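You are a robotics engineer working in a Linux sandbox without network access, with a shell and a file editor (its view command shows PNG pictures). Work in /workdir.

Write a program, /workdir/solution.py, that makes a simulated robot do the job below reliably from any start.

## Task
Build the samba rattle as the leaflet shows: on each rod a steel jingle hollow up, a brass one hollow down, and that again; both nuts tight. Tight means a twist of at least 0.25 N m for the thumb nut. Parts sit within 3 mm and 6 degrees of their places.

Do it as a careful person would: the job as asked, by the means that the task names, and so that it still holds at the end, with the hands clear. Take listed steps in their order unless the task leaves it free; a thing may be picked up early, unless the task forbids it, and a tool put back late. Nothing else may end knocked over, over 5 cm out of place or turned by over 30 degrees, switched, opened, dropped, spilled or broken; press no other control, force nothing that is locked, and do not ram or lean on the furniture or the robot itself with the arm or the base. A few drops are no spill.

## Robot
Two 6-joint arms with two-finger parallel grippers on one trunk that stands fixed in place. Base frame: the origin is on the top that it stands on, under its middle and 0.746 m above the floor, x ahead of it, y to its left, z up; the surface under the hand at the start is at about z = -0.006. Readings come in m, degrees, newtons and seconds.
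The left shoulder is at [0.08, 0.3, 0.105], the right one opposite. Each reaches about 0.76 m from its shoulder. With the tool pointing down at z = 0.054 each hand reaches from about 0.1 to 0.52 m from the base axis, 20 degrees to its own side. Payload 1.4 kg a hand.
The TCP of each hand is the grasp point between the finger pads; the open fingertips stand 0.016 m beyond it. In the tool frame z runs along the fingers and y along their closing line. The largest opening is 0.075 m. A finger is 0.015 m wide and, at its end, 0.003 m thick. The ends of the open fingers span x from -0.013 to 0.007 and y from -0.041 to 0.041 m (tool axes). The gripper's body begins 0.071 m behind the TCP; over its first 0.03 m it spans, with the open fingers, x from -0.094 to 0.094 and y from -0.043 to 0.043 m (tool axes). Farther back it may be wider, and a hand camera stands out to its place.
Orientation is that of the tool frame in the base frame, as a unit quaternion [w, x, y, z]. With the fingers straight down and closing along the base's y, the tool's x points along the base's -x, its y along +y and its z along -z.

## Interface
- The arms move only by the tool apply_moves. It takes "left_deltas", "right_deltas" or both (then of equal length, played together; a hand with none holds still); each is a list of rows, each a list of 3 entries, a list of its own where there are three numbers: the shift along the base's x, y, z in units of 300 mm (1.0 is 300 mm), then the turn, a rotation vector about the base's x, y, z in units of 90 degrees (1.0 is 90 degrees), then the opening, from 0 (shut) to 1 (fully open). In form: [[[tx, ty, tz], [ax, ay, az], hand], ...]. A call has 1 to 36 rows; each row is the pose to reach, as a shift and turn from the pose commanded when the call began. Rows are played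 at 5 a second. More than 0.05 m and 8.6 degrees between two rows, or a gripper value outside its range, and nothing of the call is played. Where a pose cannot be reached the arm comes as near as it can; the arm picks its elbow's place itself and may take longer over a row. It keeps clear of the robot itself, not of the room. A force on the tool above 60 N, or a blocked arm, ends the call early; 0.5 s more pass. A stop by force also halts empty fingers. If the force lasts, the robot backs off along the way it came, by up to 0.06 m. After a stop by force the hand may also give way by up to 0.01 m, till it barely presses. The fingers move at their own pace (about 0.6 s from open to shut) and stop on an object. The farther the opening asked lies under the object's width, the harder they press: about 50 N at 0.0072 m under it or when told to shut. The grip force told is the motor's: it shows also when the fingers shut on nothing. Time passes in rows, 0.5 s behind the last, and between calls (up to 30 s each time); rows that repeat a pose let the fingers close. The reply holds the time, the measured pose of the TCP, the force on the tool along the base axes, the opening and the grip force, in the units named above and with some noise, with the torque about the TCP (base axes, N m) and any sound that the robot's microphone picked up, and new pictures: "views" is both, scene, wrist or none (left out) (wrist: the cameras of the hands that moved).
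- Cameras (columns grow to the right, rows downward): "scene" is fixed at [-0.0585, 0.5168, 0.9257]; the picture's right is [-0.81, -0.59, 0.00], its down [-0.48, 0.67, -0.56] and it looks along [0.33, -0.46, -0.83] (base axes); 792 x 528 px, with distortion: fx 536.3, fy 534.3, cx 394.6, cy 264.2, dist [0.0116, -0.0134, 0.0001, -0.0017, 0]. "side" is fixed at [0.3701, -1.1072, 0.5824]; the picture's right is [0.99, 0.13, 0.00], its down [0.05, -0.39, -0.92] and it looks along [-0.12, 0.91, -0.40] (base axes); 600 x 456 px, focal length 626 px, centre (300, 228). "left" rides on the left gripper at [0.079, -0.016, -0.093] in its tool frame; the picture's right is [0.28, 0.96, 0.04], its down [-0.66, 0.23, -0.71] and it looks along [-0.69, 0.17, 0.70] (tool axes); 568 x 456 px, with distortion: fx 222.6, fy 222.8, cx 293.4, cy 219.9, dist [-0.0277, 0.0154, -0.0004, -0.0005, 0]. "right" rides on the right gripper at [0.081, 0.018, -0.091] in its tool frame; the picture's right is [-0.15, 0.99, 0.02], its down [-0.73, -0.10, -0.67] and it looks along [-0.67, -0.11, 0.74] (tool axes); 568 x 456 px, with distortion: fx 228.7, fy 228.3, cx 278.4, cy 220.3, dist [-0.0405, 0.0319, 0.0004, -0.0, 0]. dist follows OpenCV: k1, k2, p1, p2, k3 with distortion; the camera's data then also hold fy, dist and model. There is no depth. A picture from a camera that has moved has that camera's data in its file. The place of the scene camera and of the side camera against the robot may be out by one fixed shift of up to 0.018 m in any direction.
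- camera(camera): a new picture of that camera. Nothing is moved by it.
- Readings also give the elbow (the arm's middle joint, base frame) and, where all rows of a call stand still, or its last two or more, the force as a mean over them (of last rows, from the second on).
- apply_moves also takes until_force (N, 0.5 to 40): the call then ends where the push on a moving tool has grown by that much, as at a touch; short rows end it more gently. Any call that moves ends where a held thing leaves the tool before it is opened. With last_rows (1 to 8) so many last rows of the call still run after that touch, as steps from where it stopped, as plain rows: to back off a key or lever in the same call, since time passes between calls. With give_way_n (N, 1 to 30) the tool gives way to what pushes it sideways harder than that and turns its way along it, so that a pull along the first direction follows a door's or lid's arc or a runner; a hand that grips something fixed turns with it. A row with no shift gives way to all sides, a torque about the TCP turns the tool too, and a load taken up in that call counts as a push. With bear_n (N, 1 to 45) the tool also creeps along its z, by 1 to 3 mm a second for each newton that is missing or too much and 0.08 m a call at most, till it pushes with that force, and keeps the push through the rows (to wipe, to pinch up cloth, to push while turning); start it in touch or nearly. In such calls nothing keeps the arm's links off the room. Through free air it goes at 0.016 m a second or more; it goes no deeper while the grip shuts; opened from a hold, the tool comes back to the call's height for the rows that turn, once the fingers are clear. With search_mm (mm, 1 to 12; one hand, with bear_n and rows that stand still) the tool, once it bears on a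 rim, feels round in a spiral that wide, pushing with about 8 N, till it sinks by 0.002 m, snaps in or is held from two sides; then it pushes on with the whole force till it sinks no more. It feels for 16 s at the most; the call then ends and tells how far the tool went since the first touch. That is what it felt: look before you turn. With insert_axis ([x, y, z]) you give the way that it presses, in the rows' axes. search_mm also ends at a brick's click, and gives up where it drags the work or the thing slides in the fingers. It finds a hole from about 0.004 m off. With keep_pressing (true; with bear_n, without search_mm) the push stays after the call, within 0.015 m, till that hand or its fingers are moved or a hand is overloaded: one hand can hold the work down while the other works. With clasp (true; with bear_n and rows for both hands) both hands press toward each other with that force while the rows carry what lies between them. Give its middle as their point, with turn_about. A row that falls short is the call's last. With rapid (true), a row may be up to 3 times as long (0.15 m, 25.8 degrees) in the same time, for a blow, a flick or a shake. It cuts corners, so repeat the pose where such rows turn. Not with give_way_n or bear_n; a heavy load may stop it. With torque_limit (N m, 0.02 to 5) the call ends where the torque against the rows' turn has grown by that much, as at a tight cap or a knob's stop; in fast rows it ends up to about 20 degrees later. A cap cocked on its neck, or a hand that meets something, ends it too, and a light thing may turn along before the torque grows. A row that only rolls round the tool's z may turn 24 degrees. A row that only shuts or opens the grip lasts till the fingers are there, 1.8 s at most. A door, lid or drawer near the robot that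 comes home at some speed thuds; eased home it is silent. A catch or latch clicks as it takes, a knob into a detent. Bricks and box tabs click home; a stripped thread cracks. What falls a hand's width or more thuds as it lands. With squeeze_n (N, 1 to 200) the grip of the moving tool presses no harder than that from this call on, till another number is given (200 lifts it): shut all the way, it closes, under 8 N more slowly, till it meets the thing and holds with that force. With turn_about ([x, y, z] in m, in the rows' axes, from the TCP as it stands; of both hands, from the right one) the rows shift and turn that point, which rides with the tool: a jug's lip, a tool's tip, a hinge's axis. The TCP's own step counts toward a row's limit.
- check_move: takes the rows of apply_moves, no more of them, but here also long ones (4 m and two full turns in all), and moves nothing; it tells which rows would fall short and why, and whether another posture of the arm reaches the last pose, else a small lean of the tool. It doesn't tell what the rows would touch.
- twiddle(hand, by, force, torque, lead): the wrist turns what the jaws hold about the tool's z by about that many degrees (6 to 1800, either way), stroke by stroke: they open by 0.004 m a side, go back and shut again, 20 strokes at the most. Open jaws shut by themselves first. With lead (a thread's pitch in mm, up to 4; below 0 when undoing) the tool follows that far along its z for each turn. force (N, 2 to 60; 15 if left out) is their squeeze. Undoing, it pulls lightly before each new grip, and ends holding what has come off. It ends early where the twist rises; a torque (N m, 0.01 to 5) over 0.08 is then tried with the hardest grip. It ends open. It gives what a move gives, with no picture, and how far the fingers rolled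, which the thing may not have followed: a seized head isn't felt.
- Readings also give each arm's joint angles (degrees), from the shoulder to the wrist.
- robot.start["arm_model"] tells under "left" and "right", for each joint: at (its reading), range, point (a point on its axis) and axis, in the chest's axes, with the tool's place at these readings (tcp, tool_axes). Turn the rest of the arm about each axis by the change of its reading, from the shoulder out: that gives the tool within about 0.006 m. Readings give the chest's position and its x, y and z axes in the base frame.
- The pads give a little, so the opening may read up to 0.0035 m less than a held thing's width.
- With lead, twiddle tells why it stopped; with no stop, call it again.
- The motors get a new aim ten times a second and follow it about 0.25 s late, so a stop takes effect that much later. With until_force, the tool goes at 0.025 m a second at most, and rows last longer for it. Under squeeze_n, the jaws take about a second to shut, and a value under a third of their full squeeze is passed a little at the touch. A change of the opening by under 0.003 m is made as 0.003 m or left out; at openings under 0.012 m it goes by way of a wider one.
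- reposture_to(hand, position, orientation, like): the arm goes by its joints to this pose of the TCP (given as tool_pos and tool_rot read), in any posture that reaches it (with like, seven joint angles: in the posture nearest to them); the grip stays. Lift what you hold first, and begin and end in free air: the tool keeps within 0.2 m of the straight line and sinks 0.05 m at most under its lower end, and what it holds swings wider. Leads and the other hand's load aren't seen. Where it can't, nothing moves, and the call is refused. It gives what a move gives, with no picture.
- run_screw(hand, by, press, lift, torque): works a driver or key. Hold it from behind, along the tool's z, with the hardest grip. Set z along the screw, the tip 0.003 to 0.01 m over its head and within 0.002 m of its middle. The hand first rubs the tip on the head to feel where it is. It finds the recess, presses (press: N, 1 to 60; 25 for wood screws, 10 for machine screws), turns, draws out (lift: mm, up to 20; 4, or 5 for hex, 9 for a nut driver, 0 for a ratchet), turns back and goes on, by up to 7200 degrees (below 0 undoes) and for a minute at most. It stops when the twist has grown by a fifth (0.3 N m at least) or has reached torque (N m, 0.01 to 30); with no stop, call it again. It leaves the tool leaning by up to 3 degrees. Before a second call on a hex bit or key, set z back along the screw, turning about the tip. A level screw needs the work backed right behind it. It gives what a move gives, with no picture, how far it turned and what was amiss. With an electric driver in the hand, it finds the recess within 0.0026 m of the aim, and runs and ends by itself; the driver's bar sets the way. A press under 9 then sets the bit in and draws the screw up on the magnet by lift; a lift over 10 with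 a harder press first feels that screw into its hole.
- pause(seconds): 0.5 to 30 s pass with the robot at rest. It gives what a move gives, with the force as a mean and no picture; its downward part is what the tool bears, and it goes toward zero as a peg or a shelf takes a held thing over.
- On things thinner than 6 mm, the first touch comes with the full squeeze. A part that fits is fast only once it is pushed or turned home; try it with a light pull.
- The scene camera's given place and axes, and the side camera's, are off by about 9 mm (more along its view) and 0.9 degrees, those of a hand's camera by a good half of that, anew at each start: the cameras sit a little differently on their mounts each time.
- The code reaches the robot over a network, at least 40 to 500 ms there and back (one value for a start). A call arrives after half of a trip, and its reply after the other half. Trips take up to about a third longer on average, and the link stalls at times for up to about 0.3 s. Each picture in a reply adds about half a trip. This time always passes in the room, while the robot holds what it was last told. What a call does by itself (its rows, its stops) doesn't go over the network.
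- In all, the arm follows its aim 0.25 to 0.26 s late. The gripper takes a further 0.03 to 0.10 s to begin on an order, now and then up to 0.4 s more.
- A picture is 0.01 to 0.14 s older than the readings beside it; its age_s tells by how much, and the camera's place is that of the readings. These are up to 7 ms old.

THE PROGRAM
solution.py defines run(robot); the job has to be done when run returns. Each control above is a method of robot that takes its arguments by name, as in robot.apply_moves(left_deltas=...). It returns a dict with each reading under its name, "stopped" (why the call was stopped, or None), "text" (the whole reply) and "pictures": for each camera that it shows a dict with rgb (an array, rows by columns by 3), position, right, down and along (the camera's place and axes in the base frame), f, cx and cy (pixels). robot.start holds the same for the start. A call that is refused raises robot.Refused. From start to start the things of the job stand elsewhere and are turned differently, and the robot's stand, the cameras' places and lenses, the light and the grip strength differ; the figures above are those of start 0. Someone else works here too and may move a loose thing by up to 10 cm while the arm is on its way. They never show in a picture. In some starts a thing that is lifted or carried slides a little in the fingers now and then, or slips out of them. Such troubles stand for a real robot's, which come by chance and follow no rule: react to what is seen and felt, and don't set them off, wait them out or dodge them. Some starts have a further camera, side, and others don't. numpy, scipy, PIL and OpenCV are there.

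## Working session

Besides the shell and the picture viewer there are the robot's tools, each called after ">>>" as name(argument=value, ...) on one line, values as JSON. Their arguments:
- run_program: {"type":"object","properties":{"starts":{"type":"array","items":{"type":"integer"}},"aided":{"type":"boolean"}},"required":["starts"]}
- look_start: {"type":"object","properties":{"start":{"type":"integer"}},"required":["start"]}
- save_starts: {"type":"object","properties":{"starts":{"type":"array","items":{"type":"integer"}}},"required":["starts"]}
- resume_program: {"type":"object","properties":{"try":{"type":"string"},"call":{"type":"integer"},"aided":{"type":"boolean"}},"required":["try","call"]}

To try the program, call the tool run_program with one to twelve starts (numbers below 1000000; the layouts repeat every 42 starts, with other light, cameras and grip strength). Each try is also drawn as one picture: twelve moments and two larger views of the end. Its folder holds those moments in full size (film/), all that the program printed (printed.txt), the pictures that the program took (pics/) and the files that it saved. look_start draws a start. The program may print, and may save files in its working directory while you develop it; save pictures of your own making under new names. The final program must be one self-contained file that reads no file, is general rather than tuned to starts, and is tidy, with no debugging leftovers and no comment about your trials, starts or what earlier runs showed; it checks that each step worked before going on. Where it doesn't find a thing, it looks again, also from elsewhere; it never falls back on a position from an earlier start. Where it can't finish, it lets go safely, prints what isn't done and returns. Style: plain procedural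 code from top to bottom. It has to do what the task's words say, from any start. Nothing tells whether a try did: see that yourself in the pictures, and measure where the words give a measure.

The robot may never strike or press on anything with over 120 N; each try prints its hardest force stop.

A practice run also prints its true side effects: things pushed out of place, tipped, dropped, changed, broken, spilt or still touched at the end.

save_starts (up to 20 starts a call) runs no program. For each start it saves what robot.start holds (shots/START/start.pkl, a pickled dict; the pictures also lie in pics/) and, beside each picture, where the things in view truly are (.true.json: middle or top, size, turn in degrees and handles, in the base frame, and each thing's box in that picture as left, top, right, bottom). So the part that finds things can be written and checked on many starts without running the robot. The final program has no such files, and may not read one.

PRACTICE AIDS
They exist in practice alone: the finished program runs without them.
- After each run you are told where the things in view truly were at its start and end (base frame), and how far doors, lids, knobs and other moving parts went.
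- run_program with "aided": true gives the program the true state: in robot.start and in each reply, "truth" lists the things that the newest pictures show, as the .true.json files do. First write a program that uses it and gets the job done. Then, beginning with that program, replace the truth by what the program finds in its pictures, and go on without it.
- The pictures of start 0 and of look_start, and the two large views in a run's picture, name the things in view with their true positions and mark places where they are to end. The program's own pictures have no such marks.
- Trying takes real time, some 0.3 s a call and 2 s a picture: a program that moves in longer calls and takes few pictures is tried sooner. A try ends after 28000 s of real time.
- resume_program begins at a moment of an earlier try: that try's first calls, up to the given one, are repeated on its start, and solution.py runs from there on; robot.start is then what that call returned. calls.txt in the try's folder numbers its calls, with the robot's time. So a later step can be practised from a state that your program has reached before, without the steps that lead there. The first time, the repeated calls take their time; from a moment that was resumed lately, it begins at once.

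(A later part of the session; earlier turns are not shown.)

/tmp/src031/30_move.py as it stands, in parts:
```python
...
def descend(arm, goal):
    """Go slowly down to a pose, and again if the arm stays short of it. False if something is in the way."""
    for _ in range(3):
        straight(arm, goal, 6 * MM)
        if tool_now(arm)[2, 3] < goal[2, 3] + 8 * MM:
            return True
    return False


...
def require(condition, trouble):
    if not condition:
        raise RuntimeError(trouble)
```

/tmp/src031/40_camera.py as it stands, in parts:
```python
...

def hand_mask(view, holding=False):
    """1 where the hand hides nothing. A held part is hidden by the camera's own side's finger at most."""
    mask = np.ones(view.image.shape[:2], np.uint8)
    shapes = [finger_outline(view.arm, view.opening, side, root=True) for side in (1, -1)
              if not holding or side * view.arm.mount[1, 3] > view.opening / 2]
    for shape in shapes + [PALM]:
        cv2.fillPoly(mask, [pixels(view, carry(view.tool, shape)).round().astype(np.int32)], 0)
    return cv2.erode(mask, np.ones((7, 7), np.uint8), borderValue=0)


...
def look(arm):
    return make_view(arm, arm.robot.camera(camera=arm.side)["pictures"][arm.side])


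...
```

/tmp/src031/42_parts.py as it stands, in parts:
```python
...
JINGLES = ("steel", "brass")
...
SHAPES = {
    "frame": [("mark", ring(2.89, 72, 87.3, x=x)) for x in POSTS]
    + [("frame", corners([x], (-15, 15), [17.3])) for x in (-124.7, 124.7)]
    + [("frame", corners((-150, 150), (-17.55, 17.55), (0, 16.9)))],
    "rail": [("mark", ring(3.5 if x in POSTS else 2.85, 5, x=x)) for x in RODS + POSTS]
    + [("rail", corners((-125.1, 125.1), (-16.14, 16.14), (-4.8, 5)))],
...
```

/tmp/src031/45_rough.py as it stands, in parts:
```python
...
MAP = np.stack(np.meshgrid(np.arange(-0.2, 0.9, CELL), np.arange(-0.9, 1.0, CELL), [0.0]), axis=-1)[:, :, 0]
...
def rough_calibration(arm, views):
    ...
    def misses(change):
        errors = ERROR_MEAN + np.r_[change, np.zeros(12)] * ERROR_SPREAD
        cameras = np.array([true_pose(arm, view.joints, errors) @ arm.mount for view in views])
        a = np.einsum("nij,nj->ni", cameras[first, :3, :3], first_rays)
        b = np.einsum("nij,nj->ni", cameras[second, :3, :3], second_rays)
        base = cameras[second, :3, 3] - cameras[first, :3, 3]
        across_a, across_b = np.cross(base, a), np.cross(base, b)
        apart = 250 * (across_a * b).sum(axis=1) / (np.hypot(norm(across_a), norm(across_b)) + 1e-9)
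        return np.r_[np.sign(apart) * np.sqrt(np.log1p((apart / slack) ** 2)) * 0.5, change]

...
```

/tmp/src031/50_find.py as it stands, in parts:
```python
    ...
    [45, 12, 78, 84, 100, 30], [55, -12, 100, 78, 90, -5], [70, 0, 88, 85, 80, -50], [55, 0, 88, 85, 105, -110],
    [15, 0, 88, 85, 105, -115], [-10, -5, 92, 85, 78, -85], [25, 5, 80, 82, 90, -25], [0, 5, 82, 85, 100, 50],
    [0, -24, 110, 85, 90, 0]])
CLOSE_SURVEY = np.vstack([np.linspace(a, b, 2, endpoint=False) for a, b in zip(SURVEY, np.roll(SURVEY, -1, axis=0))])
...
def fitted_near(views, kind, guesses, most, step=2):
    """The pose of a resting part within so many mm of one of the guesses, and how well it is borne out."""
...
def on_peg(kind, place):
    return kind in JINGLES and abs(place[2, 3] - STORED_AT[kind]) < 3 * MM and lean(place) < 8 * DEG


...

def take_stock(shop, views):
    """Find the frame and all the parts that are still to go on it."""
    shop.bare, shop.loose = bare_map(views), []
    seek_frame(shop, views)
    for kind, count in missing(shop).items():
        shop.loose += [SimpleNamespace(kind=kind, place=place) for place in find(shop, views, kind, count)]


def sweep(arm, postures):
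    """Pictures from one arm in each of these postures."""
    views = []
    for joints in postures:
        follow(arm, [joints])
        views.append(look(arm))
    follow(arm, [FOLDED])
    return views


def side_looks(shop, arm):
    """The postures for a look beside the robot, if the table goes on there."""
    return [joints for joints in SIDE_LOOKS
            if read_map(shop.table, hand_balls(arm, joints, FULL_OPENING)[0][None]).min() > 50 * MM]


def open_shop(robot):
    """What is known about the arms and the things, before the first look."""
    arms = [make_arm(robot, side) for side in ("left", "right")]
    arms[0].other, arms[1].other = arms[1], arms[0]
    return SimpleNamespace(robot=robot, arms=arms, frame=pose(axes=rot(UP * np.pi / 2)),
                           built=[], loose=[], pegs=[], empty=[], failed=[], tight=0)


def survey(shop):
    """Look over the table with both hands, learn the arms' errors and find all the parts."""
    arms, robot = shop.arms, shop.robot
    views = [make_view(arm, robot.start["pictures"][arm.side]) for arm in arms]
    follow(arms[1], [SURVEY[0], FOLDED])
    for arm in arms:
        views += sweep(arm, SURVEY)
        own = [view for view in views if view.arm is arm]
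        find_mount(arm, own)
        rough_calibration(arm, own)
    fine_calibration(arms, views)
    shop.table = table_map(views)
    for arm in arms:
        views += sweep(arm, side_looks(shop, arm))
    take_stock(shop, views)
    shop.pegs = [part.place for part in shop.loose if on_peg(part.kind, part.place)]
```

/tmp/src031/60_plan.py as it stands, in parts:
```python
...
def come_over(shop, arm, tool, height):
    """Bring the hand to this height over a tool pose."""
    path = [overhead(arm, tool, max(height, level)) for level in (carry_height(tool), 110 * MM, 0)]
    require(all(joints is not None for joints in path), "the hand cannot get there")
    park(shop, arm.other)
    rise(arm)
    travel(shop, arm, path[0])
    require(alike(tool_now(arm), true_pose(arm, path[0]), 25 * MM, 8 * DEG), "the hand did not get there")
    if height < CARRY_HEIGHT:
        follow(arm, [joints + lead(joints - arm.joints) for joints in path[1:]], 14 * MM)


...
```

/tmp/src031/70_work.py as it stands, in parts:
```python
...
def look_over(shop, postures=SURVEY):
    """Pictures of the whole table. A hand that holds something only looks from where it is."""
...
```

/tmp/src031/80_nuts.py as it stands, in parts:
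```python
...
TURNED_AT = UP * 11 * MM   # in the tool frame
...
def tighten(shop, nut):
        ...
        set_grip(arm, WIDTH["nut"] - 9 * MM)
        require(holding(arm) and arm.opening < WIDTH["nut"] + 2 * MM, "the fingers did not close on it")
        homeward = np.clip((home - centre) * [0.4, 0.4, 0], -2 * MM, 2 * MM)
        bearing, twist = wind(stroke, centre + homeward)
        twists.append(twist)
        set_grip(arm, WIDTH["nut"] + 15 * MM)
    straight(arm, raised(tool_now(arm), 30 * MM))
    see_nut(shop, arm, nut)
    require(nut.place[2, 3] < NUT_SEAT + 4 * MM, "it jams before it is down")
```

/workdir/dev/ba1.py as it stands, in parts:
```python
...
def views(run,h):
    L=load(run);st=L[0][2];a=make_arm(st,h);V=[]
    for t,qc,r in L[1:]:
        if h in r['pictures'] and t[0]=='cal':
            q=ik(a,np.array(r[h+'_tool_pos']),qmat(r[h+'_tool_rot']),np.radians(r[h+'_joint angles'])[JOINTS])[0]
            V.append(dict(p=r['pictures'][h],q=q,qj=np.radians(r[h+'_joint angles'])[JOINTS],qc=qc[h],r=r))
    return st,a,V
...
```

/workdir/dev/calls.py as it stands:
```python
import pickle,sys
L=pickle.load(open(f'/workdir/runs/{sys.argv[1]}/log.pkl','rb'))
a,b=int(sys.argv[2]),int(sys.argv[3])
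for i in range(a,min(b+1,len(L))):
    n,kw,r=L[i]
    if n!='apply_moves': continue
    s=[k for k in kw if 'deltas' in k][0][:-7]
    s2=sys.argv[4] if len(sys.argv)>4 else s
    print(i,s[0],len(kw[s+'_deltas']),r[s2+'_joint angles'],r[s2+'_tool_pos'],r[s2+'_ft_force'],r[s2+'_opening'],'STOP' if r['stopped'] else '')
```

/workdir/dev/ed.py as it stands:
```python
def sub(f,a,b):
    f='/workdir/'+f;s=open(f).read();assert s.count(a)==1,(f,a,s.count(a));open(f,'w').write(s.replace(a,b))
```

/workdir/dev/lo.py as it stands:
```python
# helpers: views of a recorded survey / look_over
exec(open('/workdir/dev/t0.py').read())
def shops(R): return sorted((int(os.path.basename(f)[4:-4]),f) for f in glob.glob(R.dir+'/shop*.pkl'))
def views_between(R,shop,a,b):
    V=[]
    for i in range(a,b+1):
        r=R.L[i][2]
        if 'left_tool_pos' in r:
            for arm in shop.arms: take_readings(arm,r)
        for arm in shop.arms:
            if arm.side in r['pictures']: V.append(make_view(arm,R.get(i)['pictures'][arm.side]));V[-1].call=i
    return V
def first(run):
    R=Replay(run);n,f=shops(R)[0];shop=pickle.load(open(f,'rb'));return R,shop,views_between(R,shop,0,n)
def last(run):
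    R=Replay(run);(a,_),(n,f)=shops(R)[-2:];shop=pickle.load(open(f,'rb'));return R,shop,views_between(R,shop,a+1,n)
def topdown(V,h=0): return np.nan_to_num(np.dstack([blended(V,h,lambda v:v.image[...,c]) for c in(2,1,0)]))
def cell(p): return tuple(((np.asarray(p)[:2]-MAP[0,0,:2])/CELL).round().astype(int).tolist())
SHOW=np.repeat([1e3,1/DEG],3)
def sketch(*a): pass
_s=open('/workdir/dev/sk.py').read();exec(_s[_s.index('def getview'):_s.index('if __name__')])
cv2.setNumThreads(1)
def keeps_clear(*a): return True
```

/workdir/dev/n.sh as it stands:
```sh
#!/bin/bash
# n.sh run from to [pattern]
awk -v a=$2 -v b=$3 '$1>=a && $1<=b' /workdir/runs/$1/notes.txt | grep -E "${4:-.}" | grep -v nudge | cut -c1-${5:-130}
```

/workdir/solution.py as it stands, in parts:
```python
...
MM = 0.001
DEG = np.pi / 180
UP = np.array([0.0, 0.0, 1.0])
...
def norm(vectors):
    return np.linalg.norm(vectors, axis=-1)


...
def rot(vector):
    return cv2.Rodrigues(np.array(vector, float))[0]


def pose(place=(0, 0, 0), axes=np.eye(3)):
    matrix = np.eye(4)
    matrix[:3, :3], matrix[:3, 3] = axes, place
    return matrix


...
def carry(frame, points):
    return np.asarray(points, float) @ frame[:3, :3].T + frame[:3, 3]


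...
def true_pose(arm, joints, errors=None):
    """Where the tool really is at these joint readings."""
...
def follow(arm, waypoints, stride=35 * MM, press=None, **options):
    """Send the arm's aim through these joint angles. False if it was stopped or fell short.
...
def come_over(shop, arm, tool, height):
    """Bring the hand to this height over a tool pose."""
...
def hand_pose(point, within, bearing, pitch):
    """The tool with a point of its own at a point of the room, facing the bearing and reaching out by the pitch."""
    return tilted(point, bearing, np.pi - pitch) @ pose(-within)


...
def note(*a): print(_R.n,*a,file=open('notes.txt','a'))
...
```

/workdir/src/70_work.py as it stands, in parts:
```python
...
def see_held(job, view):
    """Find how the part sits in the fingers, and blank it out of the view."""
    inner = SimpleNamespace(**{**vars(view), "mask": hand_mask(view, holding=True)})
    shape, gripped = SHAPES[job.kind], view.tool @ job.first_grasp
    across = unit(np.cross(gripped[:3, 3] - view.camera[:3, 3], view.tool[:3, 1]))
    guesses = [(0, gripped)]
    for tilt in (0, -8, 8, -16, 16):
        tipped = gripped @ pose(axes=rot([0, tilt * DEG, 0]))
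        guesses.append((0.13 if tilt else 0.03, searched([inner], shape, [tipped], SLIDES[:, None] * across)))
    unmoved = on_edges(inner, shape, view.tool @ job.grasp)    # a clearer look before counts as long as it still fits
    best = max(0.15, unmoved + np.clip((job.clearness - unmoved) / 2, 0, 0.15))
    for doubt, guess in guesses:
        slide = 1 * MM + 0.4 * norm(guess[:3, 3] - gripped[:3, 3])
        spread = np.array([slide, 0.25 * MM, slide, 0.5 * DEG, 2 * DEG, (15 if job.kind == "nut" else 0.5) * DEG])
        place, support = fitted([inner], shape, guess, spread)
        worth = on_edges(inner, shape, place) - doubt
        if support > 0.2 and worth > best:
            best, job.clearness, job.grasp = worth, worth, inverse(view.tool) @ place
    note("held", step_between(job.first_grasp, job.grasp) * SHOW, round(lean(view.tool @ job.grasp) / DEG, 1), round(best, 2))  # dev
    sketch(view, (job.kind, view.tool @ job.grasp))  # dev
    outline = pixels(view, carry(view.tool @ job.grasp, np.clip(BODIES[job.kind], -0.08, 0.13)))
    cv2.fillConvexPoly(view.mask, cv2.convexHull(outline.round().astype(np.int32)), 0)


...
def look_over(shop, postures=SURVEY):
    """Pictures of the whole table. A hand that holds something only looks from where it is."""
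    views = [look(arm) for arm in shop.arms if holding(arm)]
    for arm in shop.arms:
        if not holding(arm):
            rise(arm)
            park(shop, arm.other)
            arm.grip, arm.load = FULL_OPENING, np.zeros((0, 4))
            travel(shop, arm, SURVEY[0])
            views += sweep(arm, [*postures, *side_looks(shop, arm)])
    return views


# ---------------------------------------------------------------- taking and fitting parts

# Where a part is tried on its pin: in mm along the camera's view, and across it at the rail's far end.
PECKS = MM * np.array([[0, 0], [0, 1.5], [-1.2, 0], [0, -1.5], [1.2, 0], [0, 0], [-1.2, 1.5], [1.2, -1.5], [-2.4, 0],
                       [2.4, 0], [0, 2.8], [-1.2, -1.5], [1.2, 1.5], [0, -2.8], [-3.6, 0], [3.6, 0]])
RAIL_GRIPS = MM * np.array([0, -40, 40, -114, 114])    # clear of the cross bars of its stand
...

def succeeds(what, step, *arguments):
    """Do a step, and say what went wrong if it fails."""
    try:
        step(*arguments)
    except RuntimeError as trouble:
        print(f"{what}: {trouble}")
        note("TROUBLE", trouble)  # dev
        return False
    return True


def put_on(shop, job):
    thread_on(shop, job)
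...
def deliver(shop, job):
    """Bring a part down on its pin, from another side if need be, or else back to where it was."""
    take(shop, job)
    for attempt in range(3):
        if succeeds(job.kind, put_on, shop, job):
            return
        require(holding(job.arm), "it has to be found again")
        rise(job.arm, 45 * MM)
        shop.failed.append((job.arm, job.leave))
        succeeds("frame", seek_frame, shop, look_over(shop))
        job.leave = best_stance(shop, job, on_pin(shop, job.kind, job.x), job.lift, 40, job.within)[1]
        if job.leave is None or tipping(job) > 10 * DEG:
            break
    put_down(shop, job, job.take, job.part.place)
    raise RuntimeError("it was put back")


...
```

```bash
cd /workdir; python3 dev/aims.py 031_start201 660 682 | cut -c1-100; python3 dev/calls.py 031_start201 672 680; dev/n.sh 031_start201 660 680 | cut -c1-100 | tail -5; dev/n.sh 031_start201 358 358 'find brass' | head -8;  echo; python3 dev/aims.py 031_start170 1083 1099 | cut -c1-100; python3 dev/calls.py 031_start170 1090 1099; dev/n.sh 031_start170 1084 1130 'PLAN|TRA|TROU|grip'
```

```text
660 r 6 813.3 [28.93 73.01 69.61] [-0.03 -0.65 -0.8   0.59  0.13  0.03] [ 0.27  0.1  -0.63] 
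661 r 4 814.8 [31.58 57.28 83.94] [-0.07  1.   -1.02  2.04  0.12  0.06] [0.32 0.76 3.95] 
678 r 19 821.4 [46.27 33.4  87.6 ] [ 0.23  0.76 -0.73  6.28 -0.54 -0.59] [1.03 1.13 5.37] 
679 r 14 824.9 [12.63 71.51 87.4 ] [-0.34 -0.73  0.3   4.46  0.43  0.11] [-0.54 -1.17 -6.26] 
680 r 13 828.1 [-16.21 104.18  87.23] [-0.46 -0.1   0.27  1.    0.37  0.02] [-0.06 -0.51 -2.5 ] 
681 l 5 829.7 [ 0.7  87.17 84.66] [ 0.09  0.49 -0.67 -0.44 -0.56  0.27] [0.08 0.63 3.15] 
682 l 2 830.7 [ 0.11 87.77 84.99] [ 0.16 -0.06 -0.09 -0.11 -0.12  0.62] [-0.03  0.03  0.41] 
678 r 19 [68.0, 45.5, 0.0, 34.1, 81.3, 85.5, -100.8] [0.2843, 0.1765, 0.1659] [-2.9, -4.4, -4.3] 0.074 
679 r 14 [21.0, 13.4, 0.0, 71.2, 82.9, 87.4, -46.8] [0.3883, -0.2007, 0.2025] [3.5, 2.3, 2.8] 0.074 
680 r 13 [-19.8, -16.1, 0.0, 103.9, 86.2, 90.0, 0.2] [0.2205, -0.3577, 0.1845] [2.5, 0.7, 1.4] 0.074 
662 frame [-0.32  2.05  0.59  0.34  0.21 -0.01] 0.64
662 on pin [-1.41 -0.67  0.97  1.18 -1.59 -0.01] 0.68
678 TROUBLE the hand did not get there
358 find brass [ 287.89 -249.99   18.25] 2 0.63
358 find brass [ 393.59 -288.86   18.28] 1 0.66
358 find brass [ 358.49 -216.57   18.35] 2 0.75
358 find brass [ 218.4  -282.67   18.11] 1 0.69
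358 find brass [328.88  31.76  22.95] 2 0.61
358 find brass [255.31 190.07  19.09] 3 0.18
358 find brass [246.98 -20.09  16.22] 0 0.2
358 find brass [290.64 128.2    5.07] 177 0.55

1083 l 4 1009.7 [12.49 84.86 83.55] [ 0.1   0.61 -0.75  0.64  0.3   0.1 ] [0.17 0.55 2.39] 
1085 l 5 1012.0 [ 8.08 87.82 71.46] [-0.21 -0.8   0.71 -0.57  0.31 -0.23] [ 0.26  0.05 -1.14] 
1086 l 8 1014.2 [  9.62 105.93  52.86] [-0.02  0.72  0.44 -0.14 -0.24  0.26] [-0.17 -0.18 -0.21] 
1088 l 6 1016.1 [ 11.02 110.58  47.19] [ 0.04  0.46  0.53 -0.3   0.31  0.21] [-0.41 -0.58 -1.47] 
1089 l 4 1017.5 [  9.78 110.13  47.41] [ 0.   -0.73  0.15 -0.07  0.09  0.01] [ 0.31  0.2  -0.3 ] 
1090 l 2 1018.5 [  9.48 110.05  47.44] [-0.04 -0.86  0.13 -0.09  0.09 -0.07] [ 0.04 -0.18 -1.3 ] 
1091 l 9 1020.9 [ 12.45 114.31  41.62] [ 0.1   0.39  0.5  -0.12  0.02 -0.02] [-0.18 -0.04  0.6 ] 
1093 l 3 1022.2 [ 11.87 113.83  42.54] [-0.01 -0.14  0.05  0.36  0.08 -0.03] [0.07 0.21 0.8 ] 
1094 l 4 1024.1 [ 11.85 113.8   42.2 ] [-0.11 -0.16  0.01  0.02  0.07 -0.06] [-0.16 -0.08  0.23] 
1095 l 6 1025.9 [  9.44 109.42  48.26] [ 0.06 -0.84 -0.78  0.44  0.12  0.03] [0.39 0.36 0.12] 
1096 l 5 1027.5 [ 7.39 87.43 72.33] [-0.1  -0.43 -1.23  0.59  0.15  0.1 ] [0.39 0.71 2.32] 
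1097 l 12 1030.5 [40.76 40.34 86.3 ] [ 0.37  0.45 -0.37  4.99 -0.07  0.12] [0.47 0.67 3.06] 
1099 l 19 1035.1 [-16.75 104.05  87.34] [-0.75 -0.57  0.59  0.68 -0.24  0.22] [-0.08 -0.23 -0.39] 
1090 l 2 [6.2, 10.3, 0.0, 109.9, 47.5, 91.0, 2.4] [0.3753, 0.2666, 0.0489] [1.2, 0.5, -0.4] 0.0382 
1091 l 9 [6.1, 12.1, 0.0, 113.8, 41.7, 91.0, 2.2] [0.3757, 0.2674, 0.0241] [-0.6, -0.5, 1.0] 0.0382 
1093 l 3 [6.1, 12.0, 0.0, 113.8, 42.2, 91.0, 2.2] [0.3741, 0.2676, 0.0243] [-0.7, 0.9, -0.2] 0.0382 
1094 l 4 [6.2, 12.0, 0.0, 113.8, 42.2, 91.0, 2.2] [0.374, 0.267, 0.0243] [-0.3, -0.4, 0.8] 0.0239 
1095 l 6 [6.2, 10.3, 0.0, 110.2, 47.8, 90.9, 2.2] [0.3725, 0.2668, 0.0479] [-0.1, 0.6, -1.9] 0.0239 
1096 l 5 [6.6, 7.8, 0.0, 88.7, 71.8, 91.0, 2.4] [0.3702, 0.2655, 0.1542] [-2.0, 0.6, -2.3] 0.0239 
1097 l 12 [50.1, 40.3, 0.0, 40.7, 81.3, 90.1, 3.9] [0.3496, -0.0503, 0.1615] [-2.2, 3.0, -2.8] 0.0239 
1099 l 19 [-19.4, -16.2, 0.0, 103.5, 86.7, 89.9, -0.7] [0.2202, 0.3568, 0.1865] [0.7, -0.6, 1.1] 0.0239 
1084 PLAN nut -106 left (6, 6, 0.02)
1094 gripped 23.9 57.8 [-0.21  0.    9.79]
1097 TROUBLE the hand did not get there
```

```bash
cd /workdir; python3 - <<'E'
exec(open('dev/ed.py').read())
sub('src/60_plan.py','true_pose(arm, path[0]), 25 * MM, 8 * DEG)','true_pose(arm, path[0]), 40 * MM, 12 * DEG)')
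sub('src/50_find.py','[-10, -5, 92, 85, 78, -85]','[-6, -5, 92, 85, 78, -85]')
E
./build.sh final; wc -l solution.py; awk 'length>120{print FILENAME":"NR": "$0}' solution.py; grep -nE 'note\(|sketch|dbg|checkpoint|SHOW|open\(|pickle|truth|start [0-9]|trial|tried' solution.py
cat > dev/lint.py <<'E'
import ast,builtins,collections,re
src=open('/workdir/solution.py').read();T=ast.parse(src)
top=set()
for n in T.body:
    if isinstance(n,ast.FunctionDef): top.add(n.name)
    elif isinstance(n,ast.Assign): top|={x.id for t in n.targets for x in ast.walk(t) if isinstance(x,ast.Name)}
    elif isinstance(n,(ast.Import,ast.ImportFrom)): top|={(a.asname or a.name) for a in n.names}
loads=collections.Counter(x.id for x in ast.walk(T) if isinstance(x,ast.Name) and isinstance(x.ctx,ast.Load))
print('unused top',[t for t in top if not loads[t]])
for f in T.body:
    if isinstance(f,ast.FunctionDef):
        st={x.id for x in ast.walk(f) if isinstance(x,ast.Name) and isinstance(x.ctx,ast.Store)}|{x.arg for x in ast.walk(f) if isinstance(x,ast.arg)}|{x.name for x in ast.walk(f) if isinstance(x,(ast.FunctionDef,ast.ExceptHandler)) and x is not f and x.name}
        ld={x.id for x in ast.walk(f) if isinstance(x,ast.Name) and isinstance(x.ctx,ast.Load)}
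        if st-ld-{'_'}: print(f.name,'unused',st-ld-{'_'})
        if ld-st-top-set(dir(builtins)): print(f.name,'undefined',ld-st-top-set(dir(builtins)))
        if st&top: print(f.name,'shadows',st&top)
at=collections.Counter(x.attr for x in ast.walk(T) if isinstance(x,ast.Attribute) and isinstance(x.ctx,ast.Load))
print('attrs never read',{x.attr for x in ast.walk(T) if isinstance(x,ast.Attribute) and isinstance(x.ctx,ast.Store) and not at[x.attr]},{k.arg for x in ast.walk(T) if isinstance(x,ast.Call) and getattr(x.func,'id','')=='SimpleNamespace' for k in x.keywords if k.arg and not at[k.arg]})
E
python3 dev/lint.py; cat src/42_parts.py
```

```text
1862 solution.py
solution.py:544:     pieces = SHAPES["frame"] + [(colour, carry(part.place, piece)) for part in built for colour, piece in SHAPES[part.kind]
solution.py:758:         straying = [arm.errors - errors for arm, errors in zip(arms, expected)] + list(map(step_between, guesses, places))
solution.py:1323:     place, support = max((fitted_near([view], part.kind, [guess], most, 1) for guess in guesses), key=lambda fit: fit[1])
solution.py:1759:     """Turn the gripped nut through one stroke, slowly where it resists. Gives the bearing reached and the most twist."""
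solution.py:1798:     come_over(shop, arm, hand_pose(carry(shop.frame, nut.place[:3, 3]), TURNED_AT, stroke.first, stroke.pitch), 135 * MM)
1383:# Where a part is tried on its pin: in mm along the camera's view, and across it at the rail's far end.
unused top ['run']
hand_mask shadows {'holding'}
rough_calibration shadows {'apart'}
deliver unused {'attempt'}
attrs never read set() set()


# ---------------------------------------------------------------- the parts

def ring(radius, *heights, x=0, count=36):
    angles = np.arange(count) * 2 * np.pi / count
    return MM * np.array([[x + radius * np.cos(a), radius * np.sin(a), z] for z in heights for a in angles])


def corners(xs, ys, zs):
    return MM * np.array(list(product(xs, ys, zs)))


RODS, POSTS = (-56, 0, 56), (-106, 106)    # in mm along the frame
JINGLES = ("steel", "brass")
BARS = ("frame", "rail")
COUNT = {"steel": 6, "brass": 6, "sleeve": 2, "rail": 1, "nut": 2}

# A part is drawn from convex pieces, from the top down, each in its colour or as a mere mark.
SHAPES = {
    "frame": [("mark", ring(2.89, 72, 87.3, x=x)) for x in POSTS]
    + [("frame", corners([x], (-15, 15), [17.3])) for x in (-124.7, 124.7)]
    + [("frame", corners((-150, 150), (-17.55, 17.55), (0, 16.9)))],
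    "rail": [("mark", ring(3.5 if x in POSTS else 2.85, 5, x=x)) for x in RODS + POSTS]
    + [("rail", corners((-125.1, 125.1), (-16.14, 16.14), (-4.8, 5)))],
    "steel": [("mark", ring(2.75, -4.2)), ("steel", np.vstack([ring(21.88, -0.5, 0.5), ring(6, -5)])),
              ("mark", ring(2.75, -4.5))],
    "brass": [("mark", ring(2.7, 4.3)), ("brass", np.vstack([ring(21.75, -0.5, 0.5), ring(6, 5)])),
              ("mark", ring(2.7, 4.2))],
    "sleeve": [("mark", ring(3.3, 22.3)), ("sleeve", ring(8.73, -22.5, 22.3)), ("mark", ring(3.3, -22.5))],
    "nut": [("mark", ring(3.1, 5.55)), ("nut", ring(12.95, -5.55, 5.55, count=12)), ("brass", ring(7.2, -10, -5.55)),
            ("mark", ring(3.1, -10))]}
BODIES = {kind: dict(shape)[kind] for kind, shape in SHAPES.items()}
STORED_AT = {"frame": 0, "rail": 19 * MM, "steel": 24.75 * MM, "brass": 17.6 * MM, "sleeve": 22.5 * MM, "nut": 10 * MM}


def underside(kind, place):
    """The height of a part's lowest point."""
    return min(carry(place, piece)[:, 2].min() for _, piece in SHAPES[kind])


def likeness(view, kind):
    """How much each pixel looks like this kind of part."""
    if kind not in view.likeness:
        red, green, blue = np.moveaxis(np.log(cv2.GaussianBlur(view.image, (0, 0), 0.7) + 3), -1, 0)
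        bright = np.maximum(np.maximum(red, green), blue)
        red, blue = red - green, blue - green
        if kind == "frame":
            like = np.clip((np.minimum(-red, -1.8 * blue) - 0.1) / 0.4, 0, 1)
        elif kind in ("rail", "brass"):
            like = np.clip((np.minimum(red, 0) - blue - 0.4) / 0.45, 0, 1)
            glare = (view.image / view.arm.balance)[..., 1] > 235
            like = np.where(glare & (kind == "brass"), cv2.dilate(like, np.ones((11, 11))), like)
        elif kind == "sleeve":
            like = np.clip((blue - 0.5 * red - 0.2) / 0.5, 0, 1)
        elif kind == "steel":
            pale = np.clip(3 - np.hypot(red, blue) / 0.14, 0, 1) * np.clip((bright - 3.7) / 0.5, 0, 1)
            like = pale * np.clip(0.85 - 4 * red + 1.9 * blue, 0, 1.3)
        else:
            like = -2 * np.maximum(bright, 3.0) - 3 * np.clip(np.abs(red), 0, 0.2)
        view.likeness[kind] = like.astype(np.float16)
    return view.likeness[kind].astype(np.float32)


def assembly(built):
    """The shape of the frame with these parts on it. Of a stack of jingles, only the top one shows."""
    stacks = {round(part.place[0, 3] / MM): part for part in built if part.kind in JINGLES}
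    pieces = SHAPES["frame"] + [(colour, carry(part.place, piece)) for part in built for colour, piece in SHAPES[part.kind]
                                if part.kind not in JINGLES or any(part is top for top in stacks.values())]
    for x in RODS:
        foot = stacks[x].place[2, 3] / MM + 5 * (stacks[x].kind == "brass") if x in stacks else 18
        pieces.append(("mark", ring(2, foot, 71.5, x=x, count=12)))
    return sorted(pieces, key=lambda piece: -piece[1][:, 2].max())


def silhouettes(view, shape, place):
    """For each piece that shows: its colour, and points, pixels and outward normals along its outline."""
    found, mask = [], view.mask.copy()
    for colour, piece in shape[::1 if (inverse(place) @ view.camera)[2, 3] > 0 else -1]:
        rays = unit(carry(inverse(view.camera) @ place, piece))
        middle = rays.mean(axis=0)
        if middle[2] > 0.1:
            flat = rays[:, :2] / (rays @ middle)[:, None]
            order = cv2.convexHull(flat.astype(np.float32), returnPoints=False)[:, 0]
            points, places, normals = beads(view, carry(place, piece[np.r_[order, order[0]]]))
            spots = np.clip(places.round(), 0, np.array(mask.shape[::-1]) - 1).astype(np.int32)
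            x, y, z = carry(inverse(view.tool), points).T
            in_pad = (np.abs(y) > view.opening / 2 - MM) & (x < 9 * MM) & (z < 18 * MM) & (z - x < 23 * MM)
            on_handle = np.abs(carry(inverse(place), points)[:, 0]) > 125.5 * MM
            ahead = carry(inverse(view.camera), points)[:, 2] > 10 * MM
            shown = (mask[spots[:, 1], spots[:, 0]] > 0) & ahead & ~in_pad & ~on_handle
            if shown.any():
                found.append((colour, points[shown], places[shown], normals[shown]))
                cv2.polylines(cv2.fillPoly(mask, [spots], 0), [spots], True, 0, 5)
    return found


def edge_terms(view, shape, place, reach):
    """Weighted slopes and misses of a shape's edges in a view, and which points of its outline fit."""
    terms, fitting = [np.zeros((0, 7))], [np.zeros(0, bool)]
    for colour, points, places, normals in silhouettes(view, shape, place):
        if colour != "mark" or reach <= 3:
            image = view.image if reach <= 3 else 60 * likeness(view, colour)
            offsets, strength = edge_offsets(image, places, normals, reach)
            clear = strength > (4 if colour == "nut" else 8)
            if colour != "mark":
                inner, outer = sample(likeness(view, colour), places + (offsets + [[-2], [2]])[..., None] * normals)
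                fitting.append(clear & (inner - outer > 0.2) & (np.abs(offsets) < 1))
                clear = clear * np.where(inner - outer > 0.2, 1, 0.7 * (colour in ("steel", "nut") and reach <= 3))
            weights = edge_weights(offsets, reach) * clear
            terms.append(np.c_[edge_slopes(view, points, normals, place[:3, 3]), offsets] * weights[:, None])
    return np.vstack(terms), np.concatenate(fitting)


def fitted(views, shape, guess, spread):
    """The pose that fits a shape's edges best, and the share of its outline that is borne out.

    The spread tells how far off the guess may be, along and about the shape's own axes.
    """
    place, axes = guess, np.kron(np.eye(2), guess[:3, :3])
    for reach in (3, 3, 3, 2, 2, 2, 2):
        terms, fitting = map(np.concatenate, zip(*[edge_terms(view, shape, place, reach) for view in views]))
        terms[:, :6] = terms[:, :6] @ axes
        place = nudged(place, axes @ best_step(terms, step_between(guess, place) @ axes, spread))
    return place, fitting.sum() / (len(fitting) + 4)


def on_edges(view, shape, place):
    """The share of a shape's outlines and marks that lies right on edges, whatever their colours."""
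    hits = [np.zeros(4)]
    for colour, _, places, normals in silhouettes(view, shape, place):
        offsets, strength = edge_offsets(view.image, places, normals, 2)
        hits.append((strength > (4 if colour == "nut" else 8)) * np.exp(-2 * offsets ** 2))
    return np.concatenate(hits).mean()


def leeway(across, up, tilt, turn):
    return np.array([across * MM, across * MM, up * MM, tilt * DEG, tilt * DEG, turn * DEG])


def searched(views, shape, guesses, shifts):
    """Of the guessed poses and their shifts, the one whose outlines lie best on edges in the pictures."""
    results = []
    for guess in guesses:
        score, count = np.zeros(len(shifts)), 4
        for view in views:
            for colour, points, _, normals in silhouettes(view, shape, guess):
                every = len(points) // 80 + 1
                places = pixels(view, points[::every] + shifts[:, None])
                inner, outer = places - 1.7 * normals[::every], places + 1.7 * normals[::every]
                ratio = (sample(view.image, inner) + 10) / (sample(view.image, outer) + 10)
                evidence = norm(np.log(ratio)).clip(0, 0.5) * 0.6
                if colour != "mark":
                    like = likeness(view, colour)
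                    evidence += (sample(like, inner) - sample(like, outer)).clip(-0.3, 0.5)
                score += (evidence * sample(view.mask, places)).sum(axis=1)
                count += places.shape[1]
        score = score / count - 0.5 * norm(shifts)
        results.append((score.max(), pose(shifts[score.argmax()]) @ guess))
    return max(results, key=lambda result: result[0])[1]


def level_shifts(most, step=2):
    return corners(np.arange(-most, most + 0.1, step), np.arange(-most, most + 0.1, step), [0])
```

```bash
cd /workdir; python3 - <<'E'
exec(open('dev/ed.py').read())
sub('src/42_parts.py','''    pieces = SHAPES["frame"] + [(colour, carry(part.place, piece)) for part in built for colour, piece in SHAPES[part.kind]
                                if part.kind not in JINGLES or any(part is top for top in stacks.values())]
''','''    showing = [part for part in built if part.kind not in JINGLES or any(part is top for top in stacks.values())]
    pieces = SHAPES["frame"] + [(colour, carry(part.place, piece))
                                for part in showing for colour, piece in SHAPES[part.kind]]
''')
sub('src/47_fine.py','''        straying = [arm.errors - errors for arm, errors in zip(arms, expected)] + list(map(step_between, guesses, places))
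''','''        straying = [arm.errors - errors for arm, errors in zip(arms, expected)]
        straying += map(step_between, guesses, places)
''')
sub('src/70_work.py','''    place, support = max((fitted_near([view], part.kind, [guess], most, 1) for guess in guesses), key=lambda fit: fit[1])
''','''    fits = [fitted_near([view], part.kind, [guess], most, 1) for guess in guesses]
    place, support = max(fits, key=lambda fit: fit[1])
''')
sub('src/70_work.py','for attempt in range(3):','for _ in range(3):')
sub('src/70_work.py','# Where a part is tried on its pin: in mm','# Where a part pecks at its pin: in mm')
sub('src/80_nuts.py','''"""Turn the gripped nut through one stroke, slowly where it resists. Gives the bearing reached and the most twist."""''','''"""Turn the gripped nut by one stroke, slowly where it resists. Gives the bearing reached and the most twist."""''')
sub('src/80_nuts.py','''    come_over(shop, arm, hand_pose(carry(shop.frame, nut.place[:3, 3]), TURNED_AT, stroke.first, stroke.pitch), 135 * MM)
''','''    centre, bearing = carry(shop.frame, nut.place[:3, 3]), stroke.first
    come_over(shop, arm, hand_pose(centre, TURNED_AT, bearing, stroke.pitch), 135 * MM)
''')
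sub('src/40_camera.py','def hand_mask(view, holding=False):','def hand_mask(view, of_held=False):')
sub('src/40_camera.py','if not holding or side','if not of_held or side')
sub('src/70_work.py','hand_mask(view, holding=True)','hand_mask(view, of_held=True)')
sub('src/45_rough.py','''        apart = 250 * (across_a''','''        gaps = 250 * (across_a''')
sub('src/45_rough.py','np.sign(apart) * np.sqrt(np.log1p((apart / slack)','np.sign(gaps) * np.sqrt(np.log1p((gaps / slack)')
sub('src/50_find.py','''    return SimpleNamespace(robot=robot, arms=arms, frame=pose(axes=rot(UP * np.pi / 2)),
''','''    blank = np.ones(MAP.shape[:2], np.float32)
    return SimpleNamespace(robot=robot, arms=arms, frame=pose(axes=rot(UP * np.pi / 2)), table=blank, bare=blank,
''')
sub('src/50_find.py','''    """Look over the table with both hands, learn the arms' errors and find all the parts."""''','''    """Look over the table with both hands, and learn the arms' errors and the table's extent. Gives the views."""''')
sub('src/50_find.py','''    take_stock(shop, views)
    shop.pegs = [part.place for part in shop.loose if on_peg(part.kind, part.place)]
''','''    return views
''')
sub('src/50_find.py','def take_stock(shop, views):','def find_all(shop, views):')
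sub('src/70_work.py','''def succeeds(what, step, *arguments):
    """Do a step, and say what went wrong if it fails."""
    try:
        step(*arguments)
    except RuntimeError as trouble:
        print(f"{what}: {trouble}")
        note("TROUBLE", trouble)  # dev
        return False
    return True


''','')
sub('src/30_move.py','''        raise RuntimeError(trouble)
''','''        raise RuntimeError(trouble)


def succeeds(what, step, *arguments):
    """Do a step, and say what went wrong if it fails."""
    try:
        step(*arguments)
    except RuntimeError as trouble:
        print(f"{what}: {trouble}")
        note("TROUBLE", trouble)  # dev
        return False
    return True
''')
sub('src/70_work.py','''            views += sweep(arm, [*postures, *side_looks(shop, arm)])
    return views
''','''            views += sweep(arm, [*postures, *side_looks(shop, arm)])
    return views


def take_stock(shop, views):
    """Find everything in these views or, if the frame does not show in them, in a closer look."""
    if not succeeds("frame", find_all, shop, views):
        find_all(shop, look_over(shop, CLOSE_SURVEY))
''')
sub('src/90_run.py','''        survey(shop)
''','''        take_stock(shop, survey(shop))
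        shop.pegs = [part.place for part in shop.loose if on_peg(part.kind, part.place)]
''')
E
cp -r src /tmp/src032; ./build.sh final; python3 dev/lint.py; awk 'length>120' solution.py; (time python3 dev/t_replay.py 031_start181) 2>&1 | tail -8 & (python3 dev/t_replay.py 031_start177 2>&1 | tail -5); wait
```

```text
unused top ['run']
attrs never read set() set()
diverged at 57

real	0m18.911s
user	0m17.387s
sys	0m1.201s
brass: the hand did not get there
diverged at 284
```

```bash
cd /workdir; python3 - <<'E'
exec(open('dev/ed.py').read())
sub('src/50_find.py','''    """Pictures from one arm in each of these postures."""
    views = []
    for joints in postures:
        follow(arm, [joints])
''','''    """Pictures from one arm in each of these postures. If it meets something, it draws back."""
    views = []
    for joints in postures:
        before = arm.joints
        if not follow(arm, [joints]) or norm(arm.reply[arm.side + "_ft_force"]) > 20:
            print(f"{arm.side} arm: something is in its way")
            follow(arm, [before])
''')
sub('src/80_nuts.py','''"it jams before it is down")
''','''"it jams before it is down")
    print(f"nut: down and twisted with {max(twists[-3:]):.2f} N m")
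''')
E
rm -rf /tmp/src032; cp -r src /tmp/src032; ./build.sh final; python3 dev/lint.py; python3 dev/t_replay.py 031_start177 2>&1 | tail -3; ./build.sh; md5sum solution.py
```

```text
unused top ['run']
attrs never read set() set()
brass: the hand did not get there
diverged at 284
b4b777432efa7bc0bd014c90e7f1a8a5  solution.py
```

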